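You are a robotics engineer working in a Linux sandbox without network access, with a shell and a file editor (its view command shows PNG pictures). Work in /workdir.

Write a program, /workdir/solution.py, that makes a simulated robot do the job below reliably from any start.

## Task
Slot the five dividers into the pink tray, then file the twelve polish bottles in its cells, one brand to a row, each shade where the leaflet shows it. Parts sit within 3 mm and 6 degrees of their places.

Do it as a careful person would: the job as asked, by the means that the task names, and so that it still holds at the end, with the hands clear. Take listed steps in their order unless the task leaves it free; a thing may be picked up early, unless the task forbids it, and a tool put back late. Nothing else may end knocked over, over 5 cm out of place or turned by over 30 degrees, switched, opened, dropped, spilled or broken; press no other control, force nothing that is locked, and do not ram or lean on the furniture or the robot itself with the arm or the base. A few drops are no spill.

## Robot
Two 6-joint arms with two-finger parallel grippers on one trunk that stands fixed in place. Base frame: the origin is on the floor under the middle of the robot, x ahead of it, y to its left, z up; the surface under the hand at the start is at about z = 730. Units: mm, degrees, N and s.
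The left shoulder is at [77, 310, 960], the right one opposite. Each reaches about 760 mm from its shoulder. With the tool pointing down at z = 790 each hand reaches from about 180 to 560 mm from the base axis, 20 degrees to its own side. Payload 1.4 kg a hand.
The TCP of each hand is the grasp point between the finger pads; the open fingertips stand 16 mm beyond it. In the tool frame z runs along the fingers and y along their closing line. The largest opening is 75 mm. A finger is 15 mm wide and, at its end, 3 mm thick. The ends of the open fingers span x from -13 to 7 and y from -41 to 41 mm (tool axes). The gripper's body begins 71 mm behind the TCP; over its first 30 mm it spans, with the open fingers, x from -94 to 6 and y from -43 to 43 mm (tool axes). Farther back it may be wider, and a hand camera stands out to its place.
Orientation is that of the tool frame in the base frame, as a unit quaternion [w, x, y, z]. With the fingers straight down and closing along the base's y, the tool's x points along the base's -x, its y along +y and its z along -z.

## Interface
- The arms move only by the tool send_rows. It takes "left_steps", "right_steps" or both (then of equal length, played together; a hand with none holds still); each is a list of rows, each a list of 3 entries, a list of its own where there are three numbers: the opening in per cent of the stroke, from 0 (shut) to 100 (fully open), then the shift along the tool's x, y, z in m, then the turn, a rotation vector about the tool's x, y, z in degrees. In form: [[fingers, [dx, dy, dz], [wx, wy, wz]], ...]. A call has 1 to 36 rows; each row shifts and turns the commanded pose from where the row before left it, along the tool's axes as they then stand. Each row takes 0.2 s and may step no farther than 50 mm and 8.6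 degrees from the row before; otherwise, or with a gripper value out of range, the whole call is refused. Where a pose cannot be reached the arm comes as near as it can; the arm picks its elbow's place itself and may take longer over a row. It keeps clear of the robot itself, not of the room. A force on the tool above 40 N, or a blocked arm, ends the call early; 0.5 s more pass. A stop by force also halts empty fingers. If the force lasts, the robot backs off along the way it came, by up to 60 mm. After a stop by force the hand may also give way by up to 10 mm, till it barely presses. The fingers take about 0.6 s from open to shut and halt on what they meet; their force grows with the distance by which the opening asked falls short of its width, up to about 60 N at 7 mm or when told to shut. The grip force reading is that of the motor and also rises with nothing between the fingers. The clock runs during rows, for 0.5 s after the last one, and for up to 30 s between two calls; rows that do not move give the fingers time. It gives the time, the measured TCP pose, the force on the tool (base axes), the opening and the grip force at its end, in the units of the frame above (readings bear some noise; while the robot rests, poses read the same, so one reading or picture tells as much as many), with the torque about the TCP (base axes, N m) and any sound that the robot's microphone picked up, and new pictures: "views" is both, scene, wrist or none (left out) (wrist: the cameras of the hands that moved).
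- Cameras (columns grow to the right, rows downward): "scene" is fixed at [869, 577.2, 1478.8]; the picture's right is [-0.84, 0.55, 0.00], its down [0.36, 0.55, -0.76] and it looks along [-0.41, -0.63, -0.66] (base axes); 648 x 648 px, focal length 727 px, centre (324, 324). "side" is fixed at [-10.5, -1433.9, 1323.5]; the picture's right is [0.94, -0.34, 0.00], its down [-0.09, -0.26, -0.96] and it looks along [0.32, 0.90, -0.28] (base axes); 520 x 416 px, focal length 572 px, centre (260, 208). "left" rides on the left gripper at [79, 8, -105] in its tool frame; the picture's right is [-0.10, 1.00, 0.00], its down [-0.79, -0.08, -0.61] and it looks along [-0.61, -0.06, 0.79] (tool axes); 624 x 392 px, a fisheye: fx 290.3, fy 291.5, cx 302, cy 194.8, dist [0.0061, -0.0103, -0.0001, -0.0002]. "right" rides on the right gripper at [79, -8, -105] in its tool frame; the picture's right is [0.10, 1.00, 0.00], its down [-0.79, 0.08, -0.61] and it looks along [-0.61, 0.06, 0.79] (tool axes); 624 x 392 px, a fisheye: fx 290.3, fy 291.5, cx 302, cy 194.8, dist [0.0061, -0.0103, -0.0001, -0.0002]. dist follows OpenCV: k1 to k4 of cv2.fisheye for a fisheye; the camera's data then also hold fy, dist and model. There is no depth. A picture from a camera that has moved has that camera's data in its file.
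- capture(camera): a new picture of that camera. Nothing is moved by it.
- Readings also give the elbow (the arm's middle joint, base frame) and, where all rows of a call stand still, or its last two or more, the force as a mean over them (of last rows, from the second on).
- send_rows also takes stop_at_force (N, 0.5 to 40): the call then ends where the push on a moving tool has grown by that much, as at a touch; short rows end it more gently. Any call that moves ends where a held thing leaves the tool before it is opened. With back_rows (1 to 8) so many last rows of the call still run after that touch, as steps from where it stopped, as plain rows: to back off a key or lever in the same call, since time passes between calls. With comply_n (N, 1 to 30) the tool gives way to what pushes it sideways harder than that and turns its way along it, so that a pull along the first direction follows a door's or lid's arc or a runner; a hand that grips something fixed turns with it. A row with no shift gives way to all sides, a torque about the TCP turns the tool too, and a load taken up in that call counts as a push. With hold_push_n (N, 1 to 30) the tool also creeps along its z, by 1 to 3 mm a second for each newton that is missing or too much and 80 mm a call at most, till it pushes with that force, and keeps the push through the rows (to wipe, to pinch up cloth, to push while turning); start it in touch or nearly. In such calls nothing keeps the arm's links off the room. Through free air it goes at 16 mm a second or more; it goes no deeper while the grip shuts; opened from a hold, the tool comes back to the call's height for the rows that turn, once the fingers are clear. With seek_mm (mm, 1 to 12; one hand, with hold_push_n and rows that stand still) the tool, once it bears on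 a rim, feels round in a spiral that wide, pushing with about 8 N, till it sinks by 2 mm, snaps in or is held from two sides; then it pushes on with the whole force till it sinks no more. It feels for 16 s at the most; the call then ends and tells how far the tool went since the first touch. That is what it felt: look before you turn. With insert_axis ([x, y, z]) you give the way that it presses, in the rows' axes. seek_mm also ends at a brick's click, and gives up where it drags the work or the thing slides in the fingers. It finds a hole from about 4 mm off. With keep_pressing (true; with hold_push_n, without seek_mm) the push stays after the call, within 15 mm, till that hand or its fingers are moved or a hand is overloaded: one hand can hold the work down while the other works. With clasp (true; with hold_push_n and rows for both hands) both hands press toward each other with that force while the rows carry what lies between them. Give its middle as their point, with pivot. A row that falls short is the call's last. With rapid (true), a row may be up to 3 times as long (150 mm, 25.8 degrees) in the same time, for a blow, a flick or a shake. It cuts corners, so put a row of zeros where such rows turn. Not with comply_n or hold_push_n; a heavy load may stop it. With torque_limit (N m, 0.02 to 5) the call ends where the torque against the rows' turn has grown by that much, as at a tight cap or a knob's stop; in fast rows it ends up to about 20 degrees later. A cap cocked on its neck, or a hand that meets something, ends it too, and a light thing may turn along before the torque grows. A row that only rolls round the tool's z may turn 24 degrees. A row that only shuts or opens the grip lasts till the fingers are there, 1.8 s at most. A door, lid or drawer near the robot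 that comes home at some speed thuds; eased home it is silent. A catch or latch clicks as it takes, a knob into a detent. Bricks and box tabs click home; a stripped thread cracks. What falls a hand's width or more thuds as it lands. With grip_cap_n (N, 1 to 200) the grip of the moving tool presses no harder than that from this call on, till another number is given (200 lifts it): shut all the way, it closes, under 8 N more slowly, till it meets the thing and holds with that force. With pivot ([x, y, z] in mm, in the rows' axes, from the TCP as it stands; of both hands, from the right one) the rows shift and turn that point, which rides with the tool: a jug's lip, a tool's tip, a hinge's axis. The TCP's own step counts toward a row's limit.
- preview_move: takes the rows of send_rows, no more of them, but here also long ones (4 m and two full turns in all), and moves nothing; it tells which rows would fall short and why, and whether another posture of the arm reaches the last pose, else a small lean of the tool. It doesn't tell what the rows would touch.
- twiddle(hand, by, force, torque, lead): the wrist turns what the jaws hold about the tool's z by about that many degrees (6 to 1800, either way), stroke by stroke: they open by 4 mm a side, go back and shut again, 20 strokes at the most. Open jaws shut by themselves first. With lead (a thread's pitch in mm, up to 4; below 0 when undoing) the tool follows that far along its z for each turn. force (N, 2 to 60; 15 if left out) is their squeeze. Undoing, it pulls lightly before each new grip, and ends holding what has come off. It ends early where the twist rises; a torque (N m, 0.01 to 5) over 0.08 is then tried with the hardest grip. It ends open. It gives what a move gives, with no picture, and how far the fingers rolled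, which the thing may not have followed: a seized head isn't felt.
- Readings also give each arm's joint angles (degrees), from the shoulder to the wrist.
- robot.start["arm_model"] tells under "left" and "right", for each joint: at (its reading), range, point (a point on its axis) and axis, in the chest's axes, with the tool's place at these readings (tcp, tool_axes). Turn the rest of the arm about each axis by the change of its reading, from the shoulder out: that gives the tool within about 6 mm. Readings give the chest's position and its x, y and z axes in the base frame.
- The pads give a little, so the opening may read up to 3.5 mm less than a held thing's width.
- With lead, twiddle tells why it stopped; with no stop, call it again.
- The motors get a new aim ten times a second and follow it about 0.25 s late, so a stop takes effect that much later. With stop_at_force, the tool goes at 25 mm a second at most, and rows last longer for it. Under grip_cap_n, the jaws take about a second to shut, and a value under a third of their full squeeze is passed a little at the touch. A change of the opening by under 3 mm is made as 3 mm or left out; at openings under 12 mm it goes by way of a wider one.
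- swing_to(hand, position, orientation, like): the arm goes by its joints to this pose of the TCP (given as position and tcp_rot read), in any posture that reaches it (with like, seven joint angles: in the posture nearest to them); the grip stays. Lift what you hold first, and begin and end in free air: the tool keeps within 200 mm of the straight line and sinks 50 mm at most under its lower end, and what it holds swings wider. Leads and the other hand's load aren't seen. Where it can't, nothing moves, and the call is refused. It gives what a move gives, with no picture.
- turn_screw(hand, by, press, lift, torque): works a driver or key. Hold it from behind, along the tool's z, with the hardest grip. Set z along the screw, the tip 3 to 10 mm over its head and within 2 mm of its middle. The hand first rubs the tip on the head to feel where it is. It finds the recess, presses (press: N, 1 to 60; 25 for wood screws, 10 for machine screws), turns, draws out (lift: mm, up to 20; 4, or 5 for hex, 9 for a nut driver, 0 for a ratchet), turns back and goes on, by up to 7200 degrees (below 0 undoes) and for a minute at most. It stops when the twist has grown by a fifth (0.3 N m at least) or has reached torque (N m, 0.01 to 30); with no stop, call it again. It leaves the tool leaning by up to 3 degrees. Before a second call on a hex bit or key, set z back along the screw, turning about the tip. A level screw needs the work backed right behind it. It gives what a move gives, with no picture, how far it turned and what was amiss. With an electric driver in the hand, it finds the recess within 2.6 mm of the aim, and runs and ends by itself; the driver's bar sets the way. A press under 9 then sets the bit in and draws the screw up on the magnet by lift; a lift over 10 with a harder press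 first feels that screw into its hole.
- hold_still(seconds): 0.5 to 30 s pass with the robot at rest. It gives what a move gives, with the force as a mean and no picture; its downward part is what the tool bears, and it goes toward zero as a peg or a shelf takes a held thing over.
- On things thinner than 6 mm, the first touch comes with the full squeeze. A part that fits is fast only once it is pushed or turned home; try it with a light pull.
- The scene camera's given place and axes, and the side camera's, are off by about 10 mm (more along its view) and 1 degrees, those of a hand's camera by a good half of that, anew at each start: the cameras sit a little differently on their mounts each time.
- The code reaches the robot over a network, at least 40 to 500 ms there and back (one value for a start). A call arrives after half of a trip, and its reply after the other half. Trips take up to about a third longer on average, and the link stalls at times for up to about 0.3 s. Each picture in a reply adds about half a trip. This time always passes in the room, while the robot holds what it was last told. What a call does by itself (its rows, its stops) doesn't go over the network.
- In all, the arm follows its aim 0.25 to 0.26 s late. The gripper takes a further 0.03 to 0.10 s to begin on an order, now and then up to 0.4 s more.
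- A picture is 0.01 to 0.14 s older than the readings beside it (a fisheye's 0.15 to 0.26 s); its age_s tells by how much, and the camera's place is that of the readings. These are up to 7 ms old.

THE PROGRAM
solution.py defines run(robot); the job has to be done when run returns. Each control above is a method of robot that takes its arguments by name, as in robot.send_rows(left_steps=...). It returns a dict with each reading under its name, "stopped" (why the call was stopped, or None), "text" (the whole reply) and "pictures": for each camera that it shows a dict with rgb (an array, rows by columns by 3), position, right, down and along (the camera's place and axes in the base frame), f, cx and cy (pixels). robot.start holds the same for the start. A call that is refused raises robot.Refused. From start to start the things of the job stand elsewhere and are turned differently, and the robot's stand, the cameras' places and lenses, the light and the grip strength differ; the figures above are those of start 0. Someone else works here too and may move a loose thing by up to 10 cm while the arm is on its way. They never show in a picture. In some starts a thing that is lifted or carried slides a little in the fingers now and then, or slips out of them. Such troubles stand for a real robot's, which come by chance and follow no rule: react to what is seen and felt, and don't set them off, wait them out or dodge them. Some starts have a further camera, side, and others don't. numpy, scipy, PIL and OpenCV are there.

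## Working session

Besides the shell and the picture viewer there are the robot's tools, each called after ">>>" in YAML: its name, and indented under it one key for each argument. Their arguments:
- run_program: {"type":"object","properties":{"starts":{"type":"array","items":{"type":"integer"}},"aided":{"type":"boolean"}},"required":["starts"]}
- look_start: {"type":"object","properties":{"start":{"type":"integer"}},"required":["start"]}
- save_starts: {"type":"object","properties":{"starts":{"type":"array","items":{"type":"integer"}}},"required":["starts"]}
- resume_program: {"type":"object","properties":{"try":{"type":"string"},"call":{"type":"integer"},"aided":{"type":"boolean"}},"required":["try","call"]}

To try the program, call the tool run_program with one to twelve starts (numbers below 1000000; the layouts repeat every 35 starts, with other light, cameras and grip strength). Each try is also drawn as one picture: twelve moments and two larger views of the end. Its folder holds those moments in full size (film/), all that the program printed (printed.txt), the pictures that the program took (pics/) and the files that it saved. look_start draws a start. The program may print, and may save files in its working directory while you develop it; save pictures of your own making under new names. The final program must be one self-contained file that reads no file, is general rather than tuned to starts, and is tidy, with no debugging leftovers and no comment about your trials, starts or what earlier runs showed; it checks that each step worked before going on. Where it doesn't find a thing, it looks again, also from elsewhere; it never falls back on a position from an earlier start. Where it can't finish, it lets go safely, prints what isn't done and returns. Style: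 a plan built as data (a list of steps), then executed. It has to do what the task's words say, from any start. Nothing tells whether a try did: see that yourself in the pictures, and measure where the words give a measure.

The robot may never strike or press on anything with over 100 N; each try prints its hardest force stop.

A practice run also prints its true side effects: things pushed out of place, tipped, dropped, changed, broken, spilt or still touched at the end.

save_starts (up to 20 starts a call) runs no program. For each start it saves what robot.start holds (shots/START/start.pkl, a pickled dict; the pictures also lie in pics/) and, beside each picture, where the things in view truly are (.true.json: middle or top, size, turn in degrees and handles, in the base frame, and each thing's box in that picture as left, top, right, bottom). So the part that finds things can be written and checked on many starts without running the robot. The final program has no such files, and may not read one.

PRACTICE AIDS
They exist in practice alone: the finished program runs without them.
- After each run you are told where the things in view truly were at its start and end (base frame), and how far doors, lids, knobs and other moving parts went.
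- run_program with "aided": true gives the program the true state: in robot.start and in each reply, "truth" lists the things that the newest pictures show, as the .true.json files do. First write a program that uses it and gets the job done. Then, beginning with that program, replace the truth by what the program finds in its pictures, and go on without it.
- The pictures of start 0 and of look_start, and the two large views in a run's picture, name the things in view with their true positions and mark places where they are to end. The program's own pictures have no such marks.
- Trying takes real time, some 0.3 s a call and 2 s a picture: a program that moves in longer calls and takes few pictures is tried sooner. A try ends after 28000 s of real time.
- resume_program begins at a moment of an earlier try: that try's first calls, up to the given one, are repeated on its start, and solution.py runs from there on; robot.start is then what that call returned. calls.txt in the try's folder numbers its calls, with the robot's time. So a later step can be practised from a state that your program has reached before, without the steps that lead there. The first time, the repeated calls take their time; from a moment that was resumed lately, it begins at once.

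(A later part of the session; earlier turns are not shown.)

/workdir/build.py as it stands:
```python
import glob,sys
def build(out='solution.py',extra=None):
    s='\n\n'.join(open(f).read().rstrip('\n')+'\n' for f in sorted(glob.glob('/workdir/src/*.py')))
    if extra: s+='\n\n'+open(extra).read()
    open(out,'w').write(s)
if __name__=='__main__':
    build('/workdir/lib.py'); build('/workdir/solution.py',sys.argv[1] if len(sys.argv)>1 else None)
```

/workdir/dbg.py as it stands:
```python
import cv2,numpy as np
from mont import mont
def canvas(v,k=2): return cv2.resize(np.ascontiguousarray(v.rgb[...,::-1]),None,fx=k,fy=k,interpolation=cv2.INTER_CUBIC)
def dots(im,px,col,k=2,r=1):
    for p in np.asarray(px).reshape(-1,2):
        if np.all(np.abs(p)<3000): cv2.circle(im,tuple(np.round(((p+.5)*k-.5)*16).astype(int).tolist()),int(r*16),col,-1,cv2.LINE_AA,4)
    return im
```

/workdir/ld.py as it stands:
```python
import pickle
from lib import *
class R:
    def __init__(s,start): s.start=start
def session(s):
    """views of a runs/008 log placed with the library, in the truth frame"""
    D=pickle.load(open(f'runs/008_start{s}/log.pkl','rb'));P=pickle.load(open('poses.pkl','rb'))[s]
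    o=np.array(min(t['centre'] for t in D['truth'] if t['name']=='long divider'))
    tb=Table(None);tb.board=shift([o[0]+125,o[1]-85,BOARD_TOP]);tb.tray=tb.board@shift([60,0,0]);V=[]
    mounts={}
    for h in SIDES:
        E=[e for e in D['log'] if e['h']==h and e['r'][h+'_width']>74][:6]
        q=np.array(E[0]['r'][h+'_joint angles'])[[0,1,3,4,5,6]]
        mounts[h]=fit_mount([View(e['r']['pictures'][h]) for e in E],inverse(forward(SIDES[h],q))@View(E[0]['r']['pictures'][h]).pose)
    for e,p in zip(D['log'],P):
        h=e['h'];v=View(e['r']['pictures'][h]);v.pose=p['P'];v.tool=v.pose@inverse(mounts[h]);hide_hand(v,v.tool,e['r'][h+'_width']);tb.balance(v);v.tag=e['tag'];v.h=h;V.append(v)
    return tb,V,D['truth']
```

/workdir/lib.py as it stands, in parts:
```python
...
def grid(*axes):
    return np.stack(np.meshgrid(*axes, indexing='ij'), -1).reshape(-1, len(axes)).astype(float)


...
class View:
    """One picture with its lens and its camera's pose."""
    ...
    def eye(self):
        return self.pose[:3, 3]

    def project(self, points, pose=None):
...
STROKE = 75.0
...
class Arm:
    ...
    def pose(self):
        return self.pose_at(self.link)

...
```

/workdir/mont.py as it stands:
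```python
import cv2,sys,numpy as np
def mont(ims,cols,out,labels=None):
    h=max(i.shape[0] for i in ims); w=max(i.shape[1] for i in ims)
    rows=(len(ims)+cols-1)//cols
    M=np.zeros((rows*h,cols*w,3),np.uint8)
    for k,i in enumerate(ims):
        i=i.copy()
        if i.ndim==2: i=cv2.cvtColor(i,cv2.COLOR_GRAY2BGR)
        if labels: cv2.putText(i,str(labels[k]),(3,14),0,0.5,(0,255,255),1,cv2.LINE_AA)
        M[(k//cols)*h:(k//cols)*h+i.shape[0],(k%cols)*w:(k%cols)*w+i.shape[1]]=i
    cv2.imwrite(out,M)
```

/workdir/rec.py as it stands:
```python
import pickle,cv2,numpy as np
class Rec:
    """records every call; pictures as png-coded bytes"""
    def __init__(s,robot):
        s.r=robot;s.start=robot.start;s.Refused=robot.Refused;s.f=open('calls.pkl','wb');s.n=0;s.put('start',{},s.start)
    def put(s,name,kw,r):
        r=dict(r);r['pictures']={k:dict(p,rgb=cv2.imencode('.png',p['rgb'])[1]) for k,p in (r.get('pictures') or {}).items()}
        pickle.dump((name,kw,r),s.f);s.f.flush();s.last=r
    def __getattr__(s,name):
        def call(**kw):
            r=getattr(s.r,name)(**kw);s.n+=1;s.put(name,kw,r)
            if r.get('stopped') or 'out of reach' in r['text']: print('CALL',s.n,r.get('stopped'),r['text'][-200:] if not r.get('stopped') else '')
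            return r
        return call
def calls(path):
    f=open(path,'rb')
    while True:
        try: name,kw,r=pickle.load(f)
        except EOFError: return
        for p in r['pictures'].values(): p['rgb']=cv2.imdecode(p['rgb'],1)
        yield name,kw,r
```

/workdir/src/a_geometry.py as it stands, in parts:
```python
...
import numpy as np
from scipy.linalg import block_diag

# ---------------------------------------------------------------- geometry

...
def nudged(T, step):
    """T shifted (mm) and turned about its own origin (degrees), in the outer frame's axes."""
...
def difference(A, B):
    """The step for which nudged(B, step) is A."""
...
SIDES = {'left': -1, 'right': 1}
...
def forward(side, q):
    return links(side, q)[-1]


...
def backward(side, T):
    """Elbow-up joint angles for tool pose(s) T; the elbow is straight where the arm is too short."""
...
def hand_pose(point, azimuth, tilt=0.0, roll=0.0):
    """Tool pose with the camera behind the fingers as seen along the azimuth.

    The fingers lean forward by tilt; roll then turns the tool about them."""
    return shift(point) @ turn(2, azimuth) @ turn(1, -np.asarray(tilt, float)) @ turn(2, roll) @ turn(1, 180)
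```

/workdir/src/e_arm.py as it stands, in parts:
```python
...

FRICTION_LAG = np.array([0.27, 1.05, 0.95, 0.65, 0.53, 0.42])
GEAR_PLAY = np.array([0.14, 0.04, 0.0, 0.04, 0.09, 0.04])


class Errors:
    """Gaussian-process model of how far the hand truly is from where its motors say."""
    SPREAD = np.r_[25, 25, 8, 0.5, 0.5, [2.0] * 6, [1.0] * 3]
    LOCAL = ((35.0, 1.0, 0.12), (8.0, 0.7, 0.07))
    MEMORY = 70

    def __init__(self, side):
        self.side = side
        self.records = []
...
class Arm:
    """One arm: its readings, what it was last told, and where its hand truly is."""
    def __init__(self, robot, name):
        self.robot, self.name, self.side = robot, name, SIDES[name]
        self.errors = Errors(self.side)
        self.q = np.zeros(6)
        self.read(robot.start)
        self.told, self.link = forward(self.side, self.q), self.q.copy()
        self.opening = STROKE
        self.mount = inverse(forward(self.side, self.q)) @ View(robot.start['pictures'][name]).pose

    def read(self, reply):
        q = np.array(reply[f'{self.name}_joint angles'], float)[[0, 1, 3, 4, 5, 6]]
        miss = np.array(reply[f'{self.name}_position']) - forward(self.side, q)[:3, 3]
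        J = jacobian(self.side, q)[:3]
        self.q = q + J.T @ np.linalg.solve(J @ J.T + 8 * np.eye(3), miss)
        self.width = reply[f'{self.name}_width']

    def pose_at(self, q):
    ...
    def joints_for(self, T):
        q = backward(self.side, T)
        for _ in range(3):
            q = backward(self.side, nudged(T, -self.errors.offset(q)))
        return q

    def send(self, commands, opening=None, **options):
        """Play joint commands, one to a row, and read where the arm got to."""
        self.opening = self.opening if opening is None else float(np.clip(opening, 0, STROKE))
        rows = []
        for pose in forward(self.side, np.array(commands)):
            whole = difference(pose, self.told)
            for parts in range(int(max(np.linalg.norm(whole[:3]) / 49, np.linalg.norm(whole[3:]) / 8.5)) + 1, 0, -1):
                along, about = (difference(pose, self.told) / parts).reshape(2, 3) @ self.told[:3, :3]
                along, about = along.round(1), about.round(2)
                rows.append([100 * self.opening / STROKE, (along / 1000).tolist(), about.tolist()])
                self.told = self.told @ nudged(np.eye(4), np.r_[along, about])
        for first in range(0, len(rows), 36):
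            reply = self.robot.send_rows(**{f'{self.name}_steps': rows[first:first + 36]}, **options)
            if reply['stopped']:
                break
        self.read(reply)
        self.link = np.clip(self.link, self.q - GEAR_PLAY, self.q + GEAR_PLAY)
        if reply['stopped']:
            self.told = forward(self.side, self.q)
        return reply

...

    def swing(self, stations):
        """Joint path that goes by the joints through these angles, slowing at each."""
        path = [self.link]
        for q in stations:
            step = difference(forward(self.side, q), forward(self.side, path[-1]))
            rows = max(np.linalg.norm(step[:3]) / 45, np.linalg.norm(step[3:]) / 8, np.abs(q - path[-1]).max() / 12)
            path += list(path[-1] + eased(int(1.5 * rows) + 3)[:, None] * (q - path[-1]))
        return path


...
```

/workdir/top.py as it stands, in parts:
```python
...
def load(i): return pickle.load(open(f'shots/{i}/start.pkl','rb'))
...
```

View /workdir/v/b80.png

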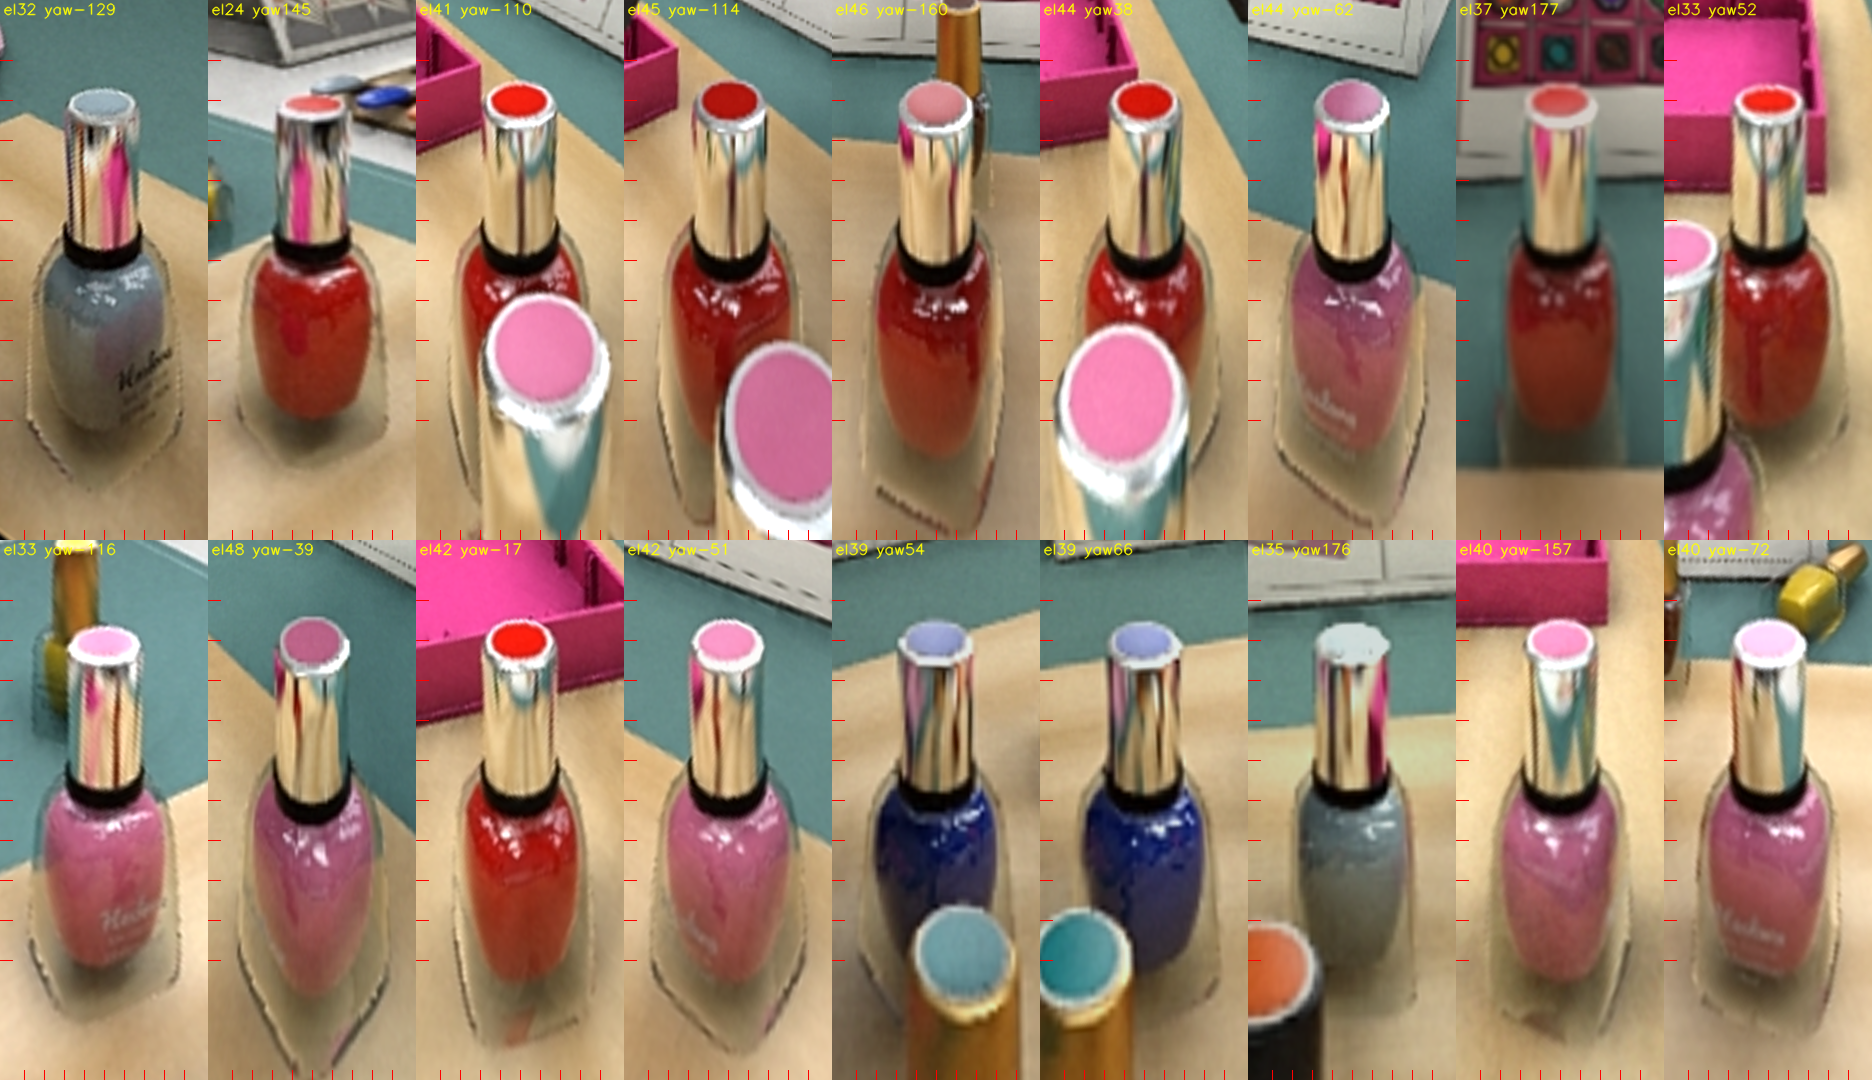

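View /workdir/v/b84.png

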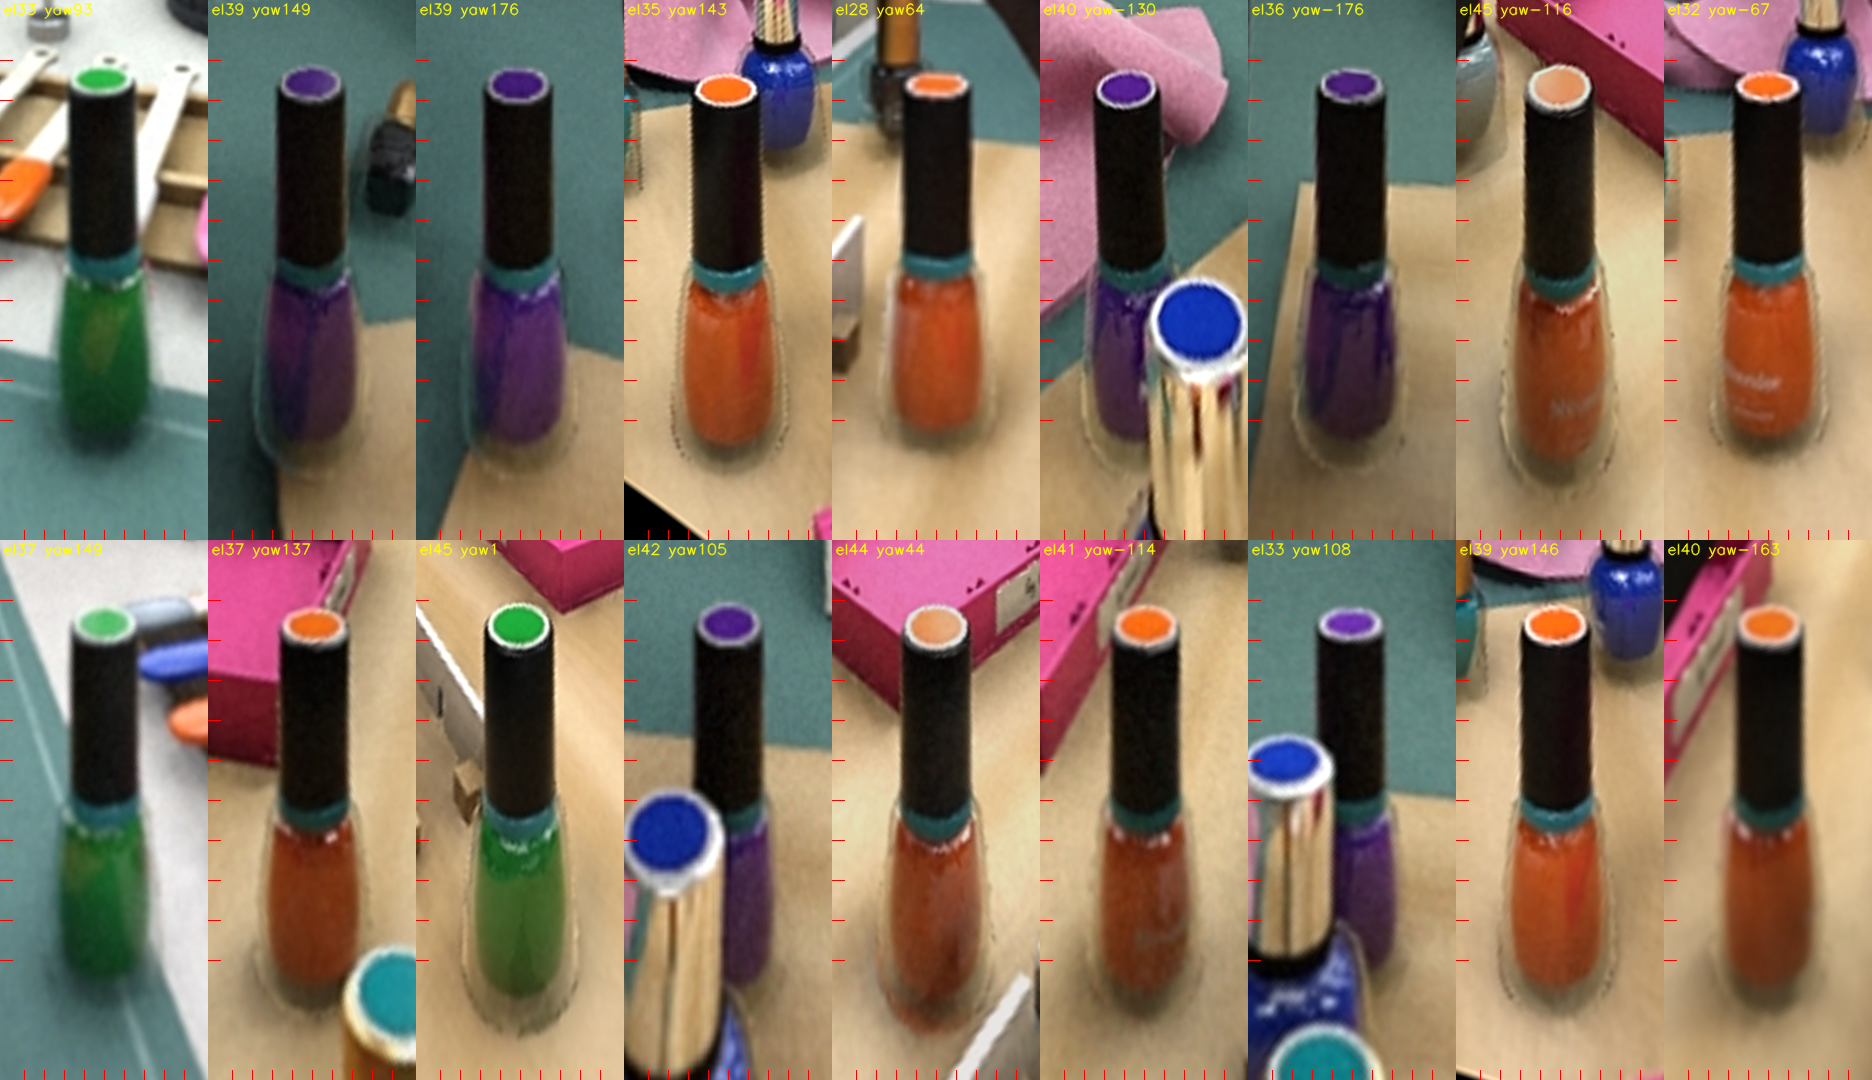

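View /workdir/v/b72.png

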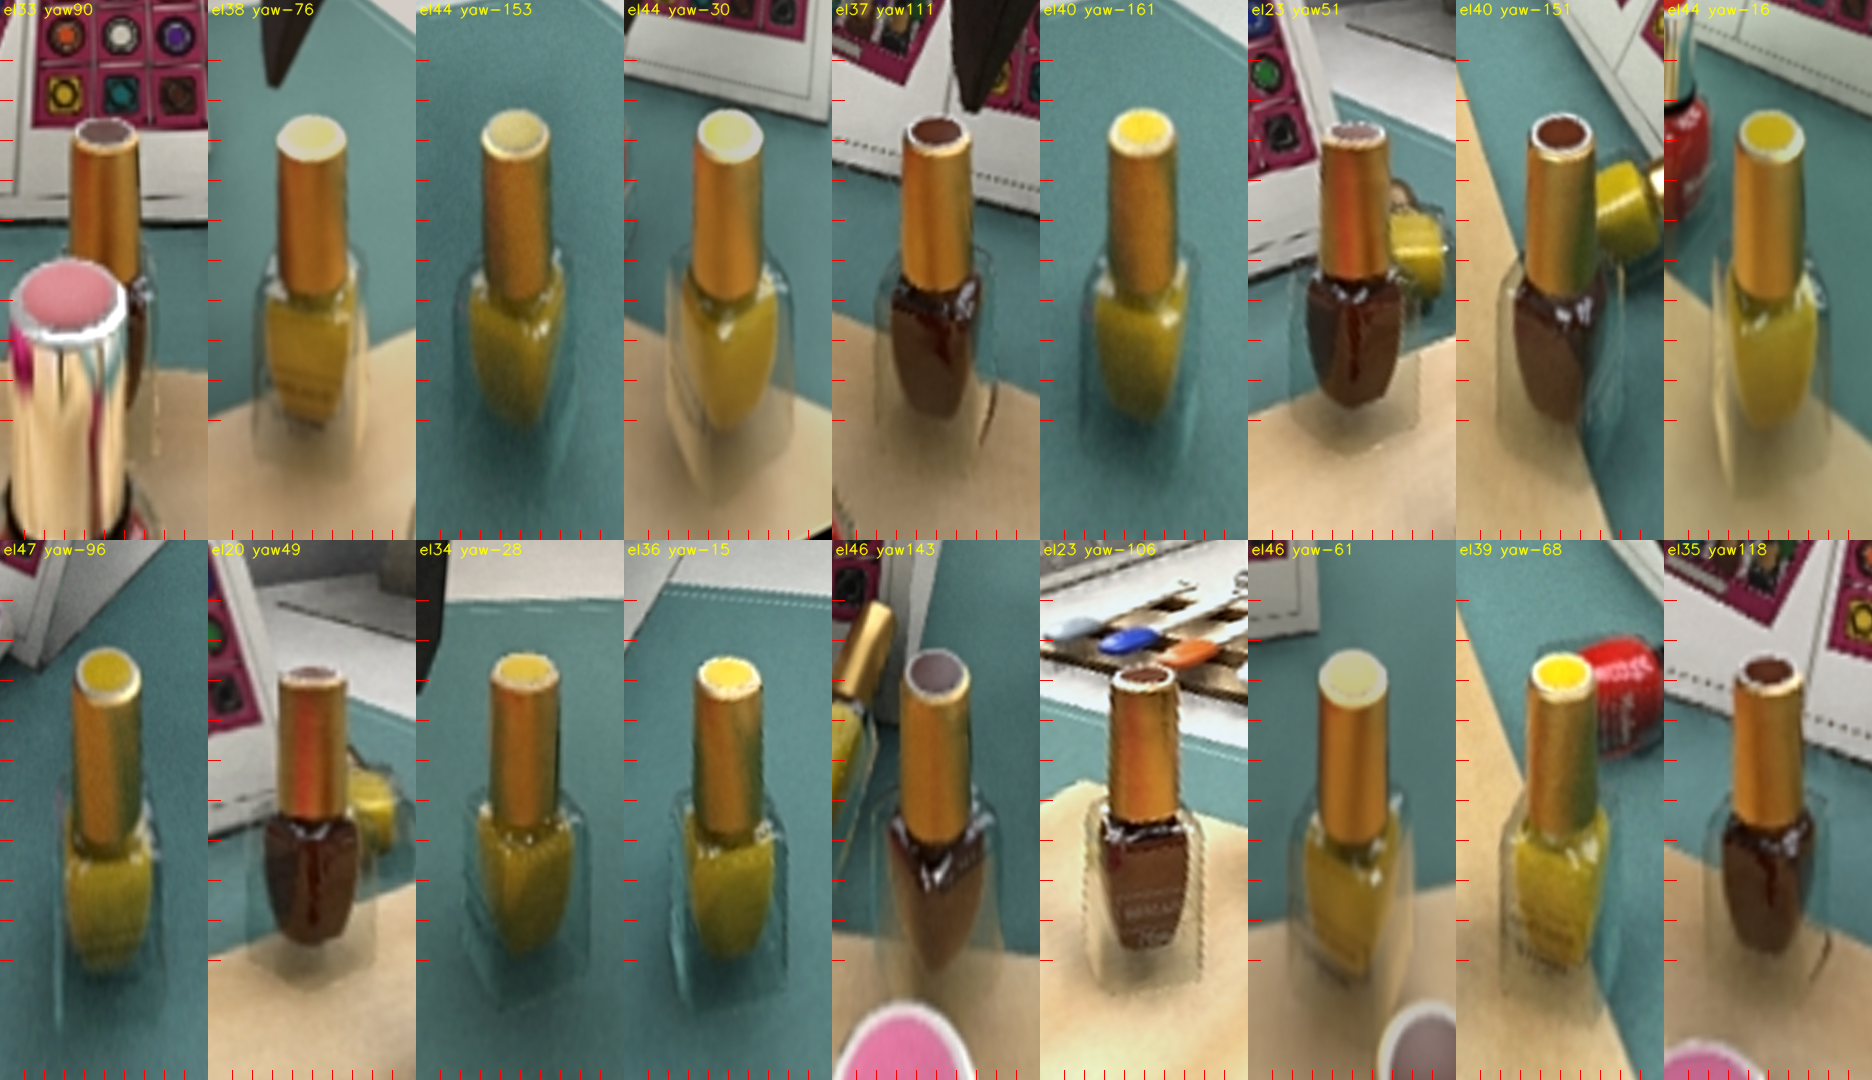

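```bash
cd /workdir && cat > t32.py <<'E'
from ld import *
from mont import mont
from dbg import *
tb,V,T=session(105)
mont([canvas(V[i],1.5) for i in (0,1,2,3,18,19)],2,'v/b.png',[0,1,2,3,18,19])
E
python3 t32.py
```

```text
(no output)
```

View /workdir/v/b.png

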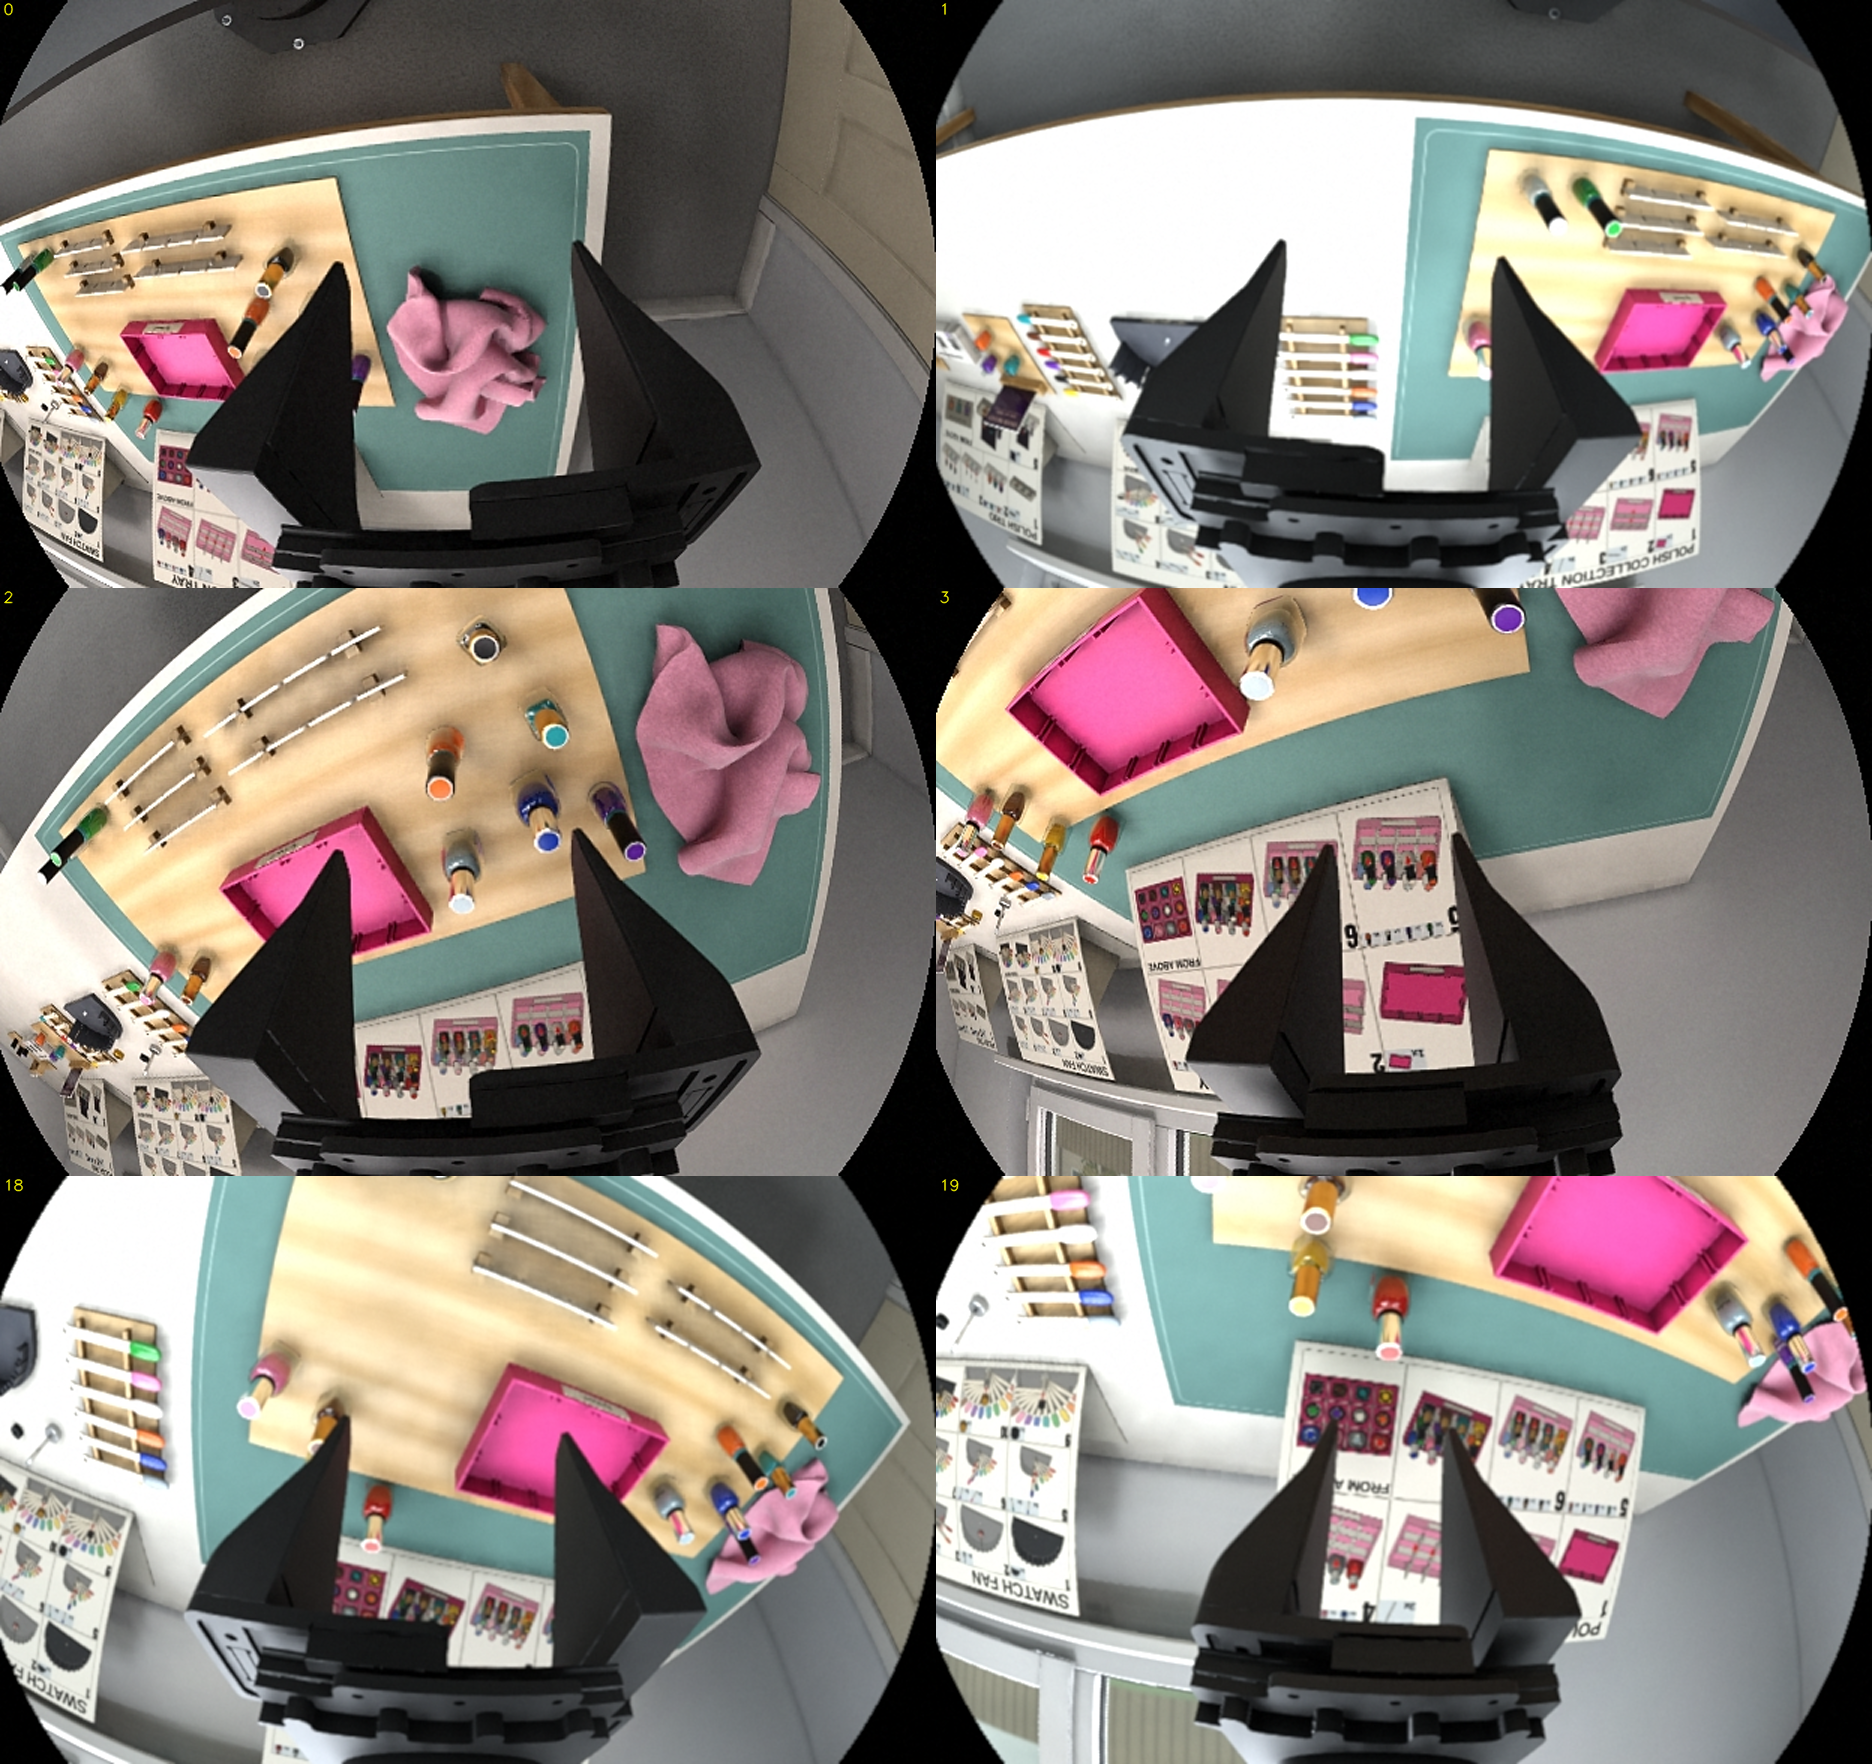

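```bash
cd /workdir && cat > t33.py <<'E'
import pickle
from lib import *
from dbg import *
st=pickle.load(open('shots/0/start.pkl','rb'))
ims=[]
for c,k in(('scene',1.5),('side',1.9)):
    v=View(st['pictures'][c]);im=canvas(v,k)
    im=np.clip((im/255.)**.6*255,0,255).astype(np.uint8)
    for z,col in((850,(0,0,255)),(890,(0,255,0))):
      for x in(-100,120):
        dots(im,v.project(grid([x],np.arange(-400,401,20),[z])),col,k,1.5)
      for y in(-400,400):
        dots(im,v.project(grid(np.arange(-100,121,20),[y],[z])),col,k,1.5)
    for y in(-300,300): dots(im,v.project(grid([60],[y],np.arange(800,1001,20))),(255,255,0),k,1.5)
    dots(im,v.project(grid([0],[0],np.arange(0,1401,50))),(255,0,255),k,1.5)
    ims.append(im)
mont(ims,2,'v/b.png')
E
python3 t33.py
```

```text
(no output)
```

View /workdir/v/b.png

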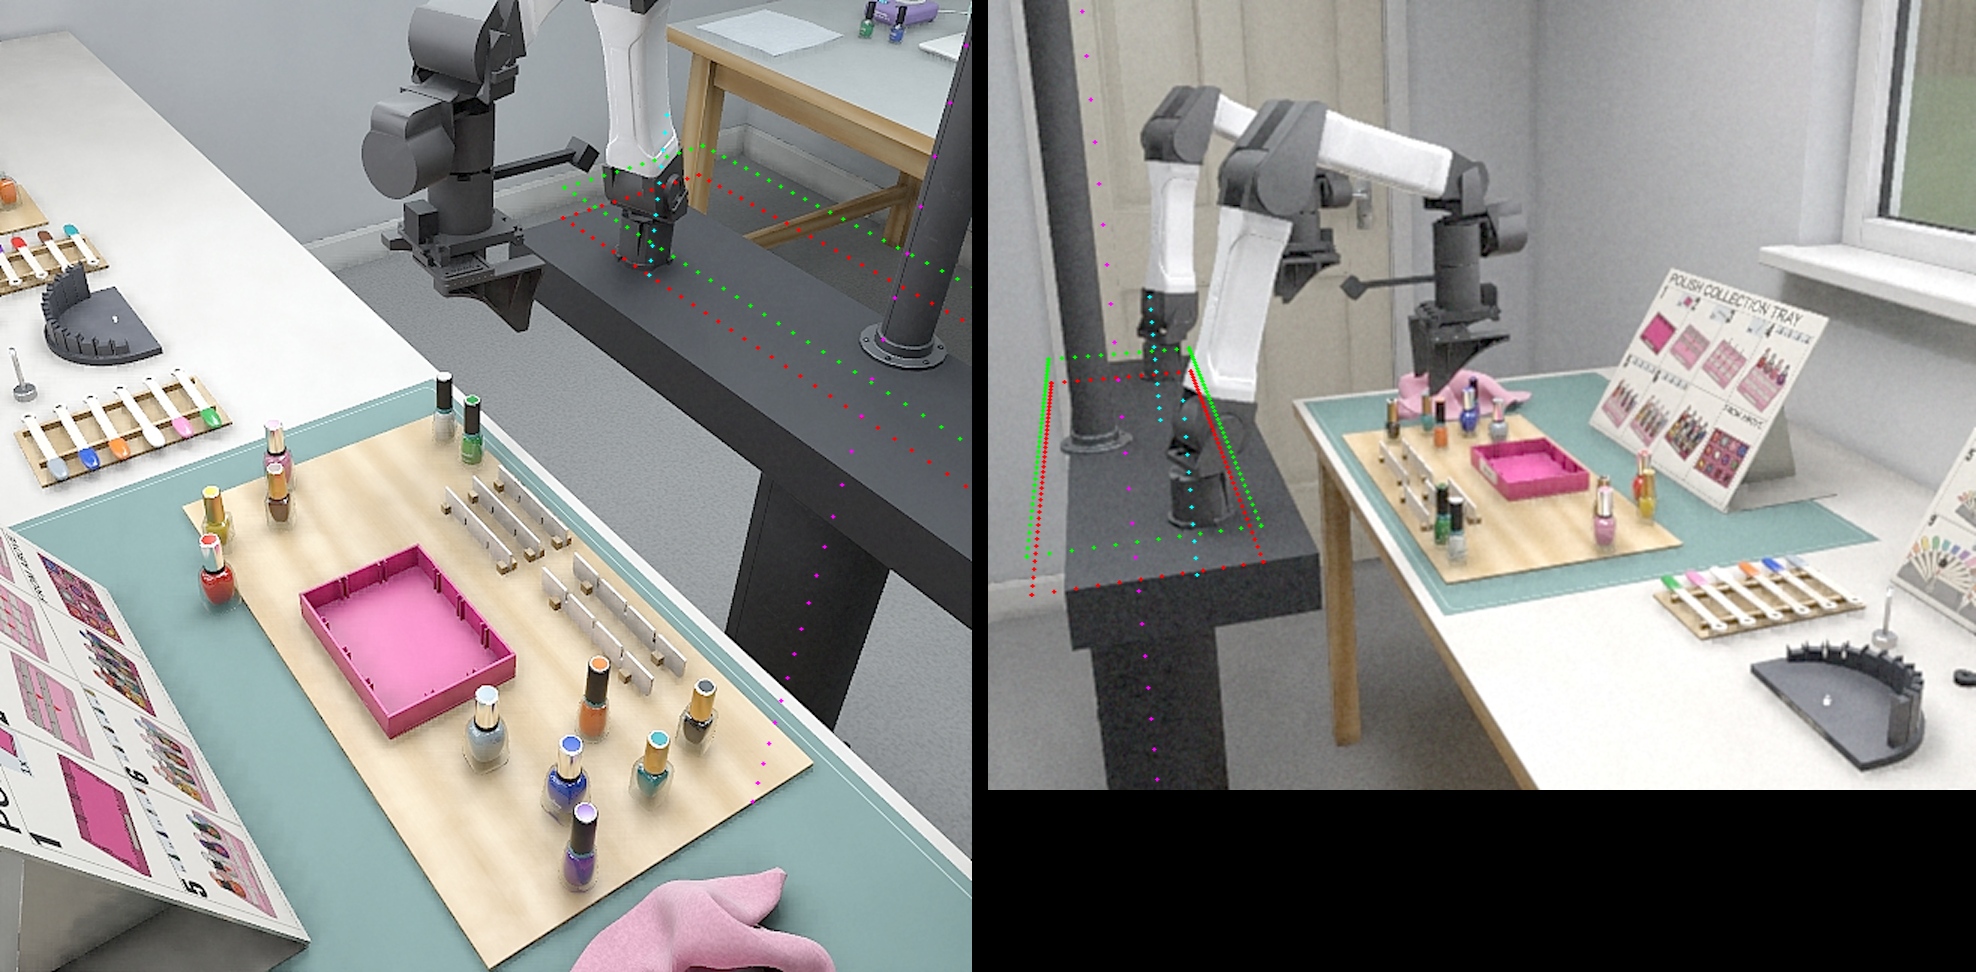

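```bash
cd /workdir && cat > t33.py <<'E'
import pickle
from lib import *
st=pickle.load(open('shots/0/start.pkl','rb'))
def ray(v,p): return v.pose[:3,:3]@np.r_[(np.array(p)-v.centre)/v.focal,1]
v=View(st['pictures']['side'])
for p in((1318,553),(1066,590),(1321,608),(1200,520)):
    r=ray(v,[(p[0]-988)/1.9,p[1]/1.9]);print(p,[(v.eye+r*(z-v.eye[2])/r[2]).round() for z in(890,840)])
v=View(st['pictures']['scene'])
for p in((530,268),(972,558),(972,628),(645,258),(903,345)):
    r=ray(v,[p[0]/1.5,p[1]/1.5]);print(p,[(v.eye+r*(z-v.eye[2])/r[2]).round() for z in(890,840)])
E
python3 t33.py; cat ja.py; ls runs/015_start4
```

```text
(1318, 553) [array([ 161., -487.,  890.]), array([ 181., -378.,  840.])]
(1066, 590) [array([ -64., -490.,  890.]), array([ -70., -381.,  840.])]
(1321, 608) [array([ 142., -599.,  890.]), array([ 159., -502.,  840.])]
(1200, 520) [array([  64., -367.,  890.]), array([  72., -244.,  840.])]
(530, 268) [array([ 265., -263.,  890.]), array([ 214., -335.,  840.])]
(972, 558) [array([233., 282., 890.]), array([179., 257., 840.])]
(972, 628) [array([292., 329., 890.]), array([243., 308., 840.])]
(645, 258) [array([ 148., -213.,  890.]), array([  87., -280.,  840.])]
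(903, 345) [array([ 47.,  55., 890.]), array([-23.,  11., 840.])]
from lib import *
from rec import calls
from scipy.spatial.transform import Rotation as Rot
np.set_printoptions(precision=2,suppress=True,linewidth=200)
def rpose(r,h):
    T=shift(r[h+'_position']);T[:3,:3]=Rot.from_quat(np.roll(r[h+'_tcp_rot'],-1)).as_matrix();return T
class Rb:
    def __init__(s,st): s.start=st
def moves(path):
    """per call: hand, commanded joints per row, reading before, after"""
    C=calls(path);st=next(C)[2];A={h:Arm(Rb(st),h) for h in SIDES};cmd={h:forward(A[h].side,A[h].q) for h in SIDES}
    for i,(n,kw,r) in enumerate(C,1):
        if n!='send_rows': continue
        for h in SIDES:
            if h+'_steps' not in kw: continue
            a=A[h];Q=[backward(a.side,cmd[h])]
            for g,d,w in kw[h+'_steps']:
                M=shift(np.array(d)*1000);M[:3,:3]=Rot.from_rotvec(w,degrees=True).as_matrix();cmd[h]=cmd[h]@M;Q.append(backward(a.side,cmd[h]))
            q0=a.q.copy();a.read(r)
            if r['stopped'] or 'out of reach' in r['text']: return
            yield dict(i=i,h=h,Q=np.array(Q),q0=q0,q1=a.q.copy(),r=r)
if __name__=='__main__':
    import sys
    for m in moves(sys.argv[1]):
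        if 14<m['i']<62: print(m['i'],m['h'][0],len(m['Q']),'moved',m['q1']-m['q0'],'lag',m['Q'][-1]-m['q1'])
calls.txt
film
film.png
log.pkl
pics
printed.txt
solution.py
```

```bash
cd /workdir && python3 - <<'E'
import re
p='src/e_arm.py';s=open(p).read()
s=s.replace("FRICTION_LAG = np.array([0.27, 1.05, 0.95, 0.65, 0.53, 0.42])\n","LAG_RISING, LAG_FALLING = np.array([[0.27, 0.77, 0.48, 0.5, 0.53, 0.42], [0.27, 1.3, 1.2, 0.69, 0.53, 0.42]])\n")
a=s.index("    def send(self");b=s.index("    def swing(self")
s=s[:a]+'''    def jump(self, q):
        """Let the robot go to these joint angles by itself, which also sets anew what its rows count from."""
        pose = forward(self.side, q)
        reply = self.robot.swing_to(hand=self.name, position=pose[:3, 3].tolist(), like=np.insert(q, 2, 0).tolist(),
                                    orientation=np.roll(Rotation.from_matrix(pose[:3, :3]).as_quat(), 1).tolist())
        self.read(reply)
        self.told = pose

    def send(self, commands, opening=None, **options):
        """Play joint commands, one to a row; raises Mishap where the arm was stopped or fell short."""
        self.opening = self.opening if opening is None else float(np.clip(opening, 0, STROKE))
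        rows = []
        for pose in forward(self.side, np.array(commands)):
            whole = difference(pose, self.told)
            for parts in range(int(max(np.linalg.norm(whole[:3]) / 49, np.linalg.norm(whole[3:]) / 8.5)) + 1, 0, -1):
                along, about = (difference(pose, self.told) / parts).reshape(2, 3) @ self.told[:3, :3]
                along, about = along.round(1), about.round(2)
                rows.append([100 * self.opening / STROKE, (along / 1000).tolist(), about.tolist()])
                self.told = self.told @ nudged(np.eye(4), np.r_[along, about])
        for first in range(0, len(rows), 36):
            reply = self.robot.send_rows(**{f'{self.name}_steps': rows[first:first + 36]}, **options)
            self.read(reply)
            if reply['stopped'] or 'out of reach' in reply['text']:
                self.told = forward(self.side, self.q)
                raise Mishap(f'the {self.name} arm stopped short: {reply["stopped"] or "out of reach"}')

    def follow(self, path, opening=None, **options):
        """Pass along a path of joint angles, leading each moving joint by what its friction holds back."""
        path = np.array(path)
        still = np.abs(path - self.link).max(0) < 0.1
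        link, lead, commands = self.link, np.zeros(6), []
        for q in path:
            moving = np.abs(q - link) > 0.02
            lead = np.where(moving, np.where(q > link, LAG_RISING + GEAR_PLAY, -LAG_FALLING - GEAR_PLAY), lead)
            link = np.where(moving, q, link)
            commands.append(np.where(still, self.q, q + lead))
        self.send(commands + commands[-1:], opening, **options)

    def line(self, goal, pace=5.0):
        """Joint path that takes the hand straight to a pose, by so many millimetres a row."""
        start = self.pose
        step = difference(goal, start)
        rows = int(max(np.linalg.norm(step[:3]), 3 * np.linalg.norm(step[3:])) / pace) + 1
        return self.joints_for(nudged(start, np.arange(1, rows + 1)[:, None] / rows * step))

'''+s[b:]
s=s.replace('''        self.q = np.zeros(6)
        self.read(robot.start)
        self.told, self.link = forward(self.side, self.q), self.q.copy()
''','''        self.link = np.zeros(6)
        self.read(robot.start)
        self.told = forward(self.side, self.q)
''')
s=s.replace('''        self.width = reply[f'{self.name}_width']
''','''        self.link = np.clip(self.link, self.q - GEAR_PLAY, self.q + GEAR_PLAY)
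        self.width = reply[f'{self.name}_width']
''')
s=s.replace('''class Errors:''','''class Mishap(Exception):
    """A step did not go as it should; the things that it concerned have to be looked at again."""


class Errors:''')
open(p,'w').write(s)
p='src/a_geometry.py';s=open(p).read()
s=s.replace("from scipy.linalg import block_diag\n","from scipy.linalg import block_diag\nfrom scipy.spatial.transform import Rotation\n")
open(p,'w').write(s)
E
cat > x_probe.py <<'E'
import pickle
np.set_printoptions(precision=1,suppress=True,linewidth=200)
def run(robot):
    arms=[Arm(robot,h) for h in SIDES]
    for a in arms: a.jump(backward(a.side,hand_pose([280,-430*a.side,980],0)))
    a=arms[0];F=open('log.txt','w');L=[]
    for name,p,az,t,d in(('down x100',[100,60,960],-90,0,[0,0,-4]),('down x130 cam',[230,60,860],0,0,[0,0,-4]),('down cam 260',[260,60,860],0,0,[0,0,-4]),('down cam 280',[280,60,860],0,0,[0,0,-4]),('down cam 300',[300,60,860],0,0,[0,0,-4]),
        ('back az0',[380,60,745],0,0,[-4,0,0]),('back az-90',[320,60,760],-90,0,[-4,0,0]),('back az-90 hi',[300,60,830],-90,0,[-4,0,0]),('back az-135',[330,60,760],-135,0,[-4,0,0]),('pole',[240,0,1000],-90,0,[-4,0,0]),('pole az0',[280,0,1000],0,0,[-4,0,0]),
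        ('own base',[340,300,900],0,0,[-4,0,0]),('own base 90',[300,200,800],-90,0,[-4,0,0]),('own base tilt',[380,300,800],0,30,[-4,0,0])):
        T=hand_pose(p,az,t);rows=[];cur=a.told
        D=difference(T,cur);R=cur[:3,:3]
        rows.append([20,list(R.T@D[:3]/1000),list(R.T@D[3:])])
        rows+=[[20,list(T[:3,:3].T@np.array(d)/1000),[0,0,0]]]*35
        try: r=robot.preview_move(left_steps=rows)
        except robot.Refused as e: print(name,'REFUSED',e,file=F);continue
        print(name,backward(-1,T),[k for k in r if k!='text'],r['text'],file=F);L.append((name,T,d,r['text']))
    pickle.dump(L,open('log.pkl','wb'))
E
python3 build.py x_probe.py
```

```text
(no output)
```

>>> run_program:
  starts: [2]

```text
start 2: the program ran to its end; ended at 4 s after 16 calls; force stops 0; side effects: none; picture: runs/016_start2/film.png
truly, at the start (base frame, mm): long divider middle [220.0, 220.0, 749.0], turned -90.0 degrees; long divider middle [257.0, 220.0, 749.0], turned -90.0 degrees; short divider middle [207.0, 50.0, 749.0], turned -90.0 degrees; short divider middle [240.0, 50.0, 749.0], turned -90.0 degrees; short divider middle [273.0, 50.0, 749.0], turned -90.0 degrees; polish bottle middle [445.0, -12.0, 776.0], turned 51.0 degrees; polish bottle middle [577.0, 307.0, 746.0], turned -110.0 degrees; polish bottle middle [425.0, -92.0, 776.0], turned -11.0 degrees; polish bottle middle [491.0, 364.0, 776.0], turned 137.0 degrees; polish bottle middle [299.0, 217.0, 778.0], turned -130.0 degrees; polish bottle middle [248.0, -184.0, 772.0], turned 98.0 degrees; polish bottle middle [301.0, 354.0, 778.0], turned -80.0 degrees; polish bottle middle [261.0, -71.0, 778.0], turned 6.0 degrees; polish bottle middle [576.0, -105.0, 743.0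], turned -124.0 degrees; polish bottle middle [299.0, 414.0, 772.0], turned -140.0 degrees; polish bottle middle [564.0, -63.0, 743.0], turned -108.0 degrees
truly, at the end (base frame, mm): long divider middle [220.0, 220.0, 749.0], turned -90.0 degrees; long divider middle [257.0, 220.0, 749.0], turned -90.0 degrees; short divider middle [207.0, 50.0, 749.0], turned -90.0 degrees; short divider middle [240.0, 50.0, 749.0], turned -90.0 degrees; short divider middle [273.0, 50.0, 749.0], turned -90.0 degrees; polish bottle middle [445.0, -12.0, 776.0], turned 51.0 degrees; polish bottle middle [577.0, 307.0, 746.0], turned -110.0 degrees; polish bottle middle [425.0, -92.0, 776.0], turned -11.0 degrees; polish bottle middle [491.0, 364.0, 776.0], turned 137.0 degrees; polish bottle middle [299.0, 217.0, 778.0], turned -130.0 degrees; polish bottle middle [248.0, -184.0, 772.0], turned 98.0 degrees; polish bottle middle [301.0, 354.0, 778.0], turned -80.0 degrees; polish bottle middle [261.0, -71.0, 778.0], turned 6.0 degrees; polish bottle middle [576.0, -105.0, 743.0], turned -124.0 degrees; polish bottle middle [299.0, 414.0, 772.0], turned -140.0 degrees; polish bottle middle [564.0, -63.0, 743.0], turned -108.0 degrees
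```

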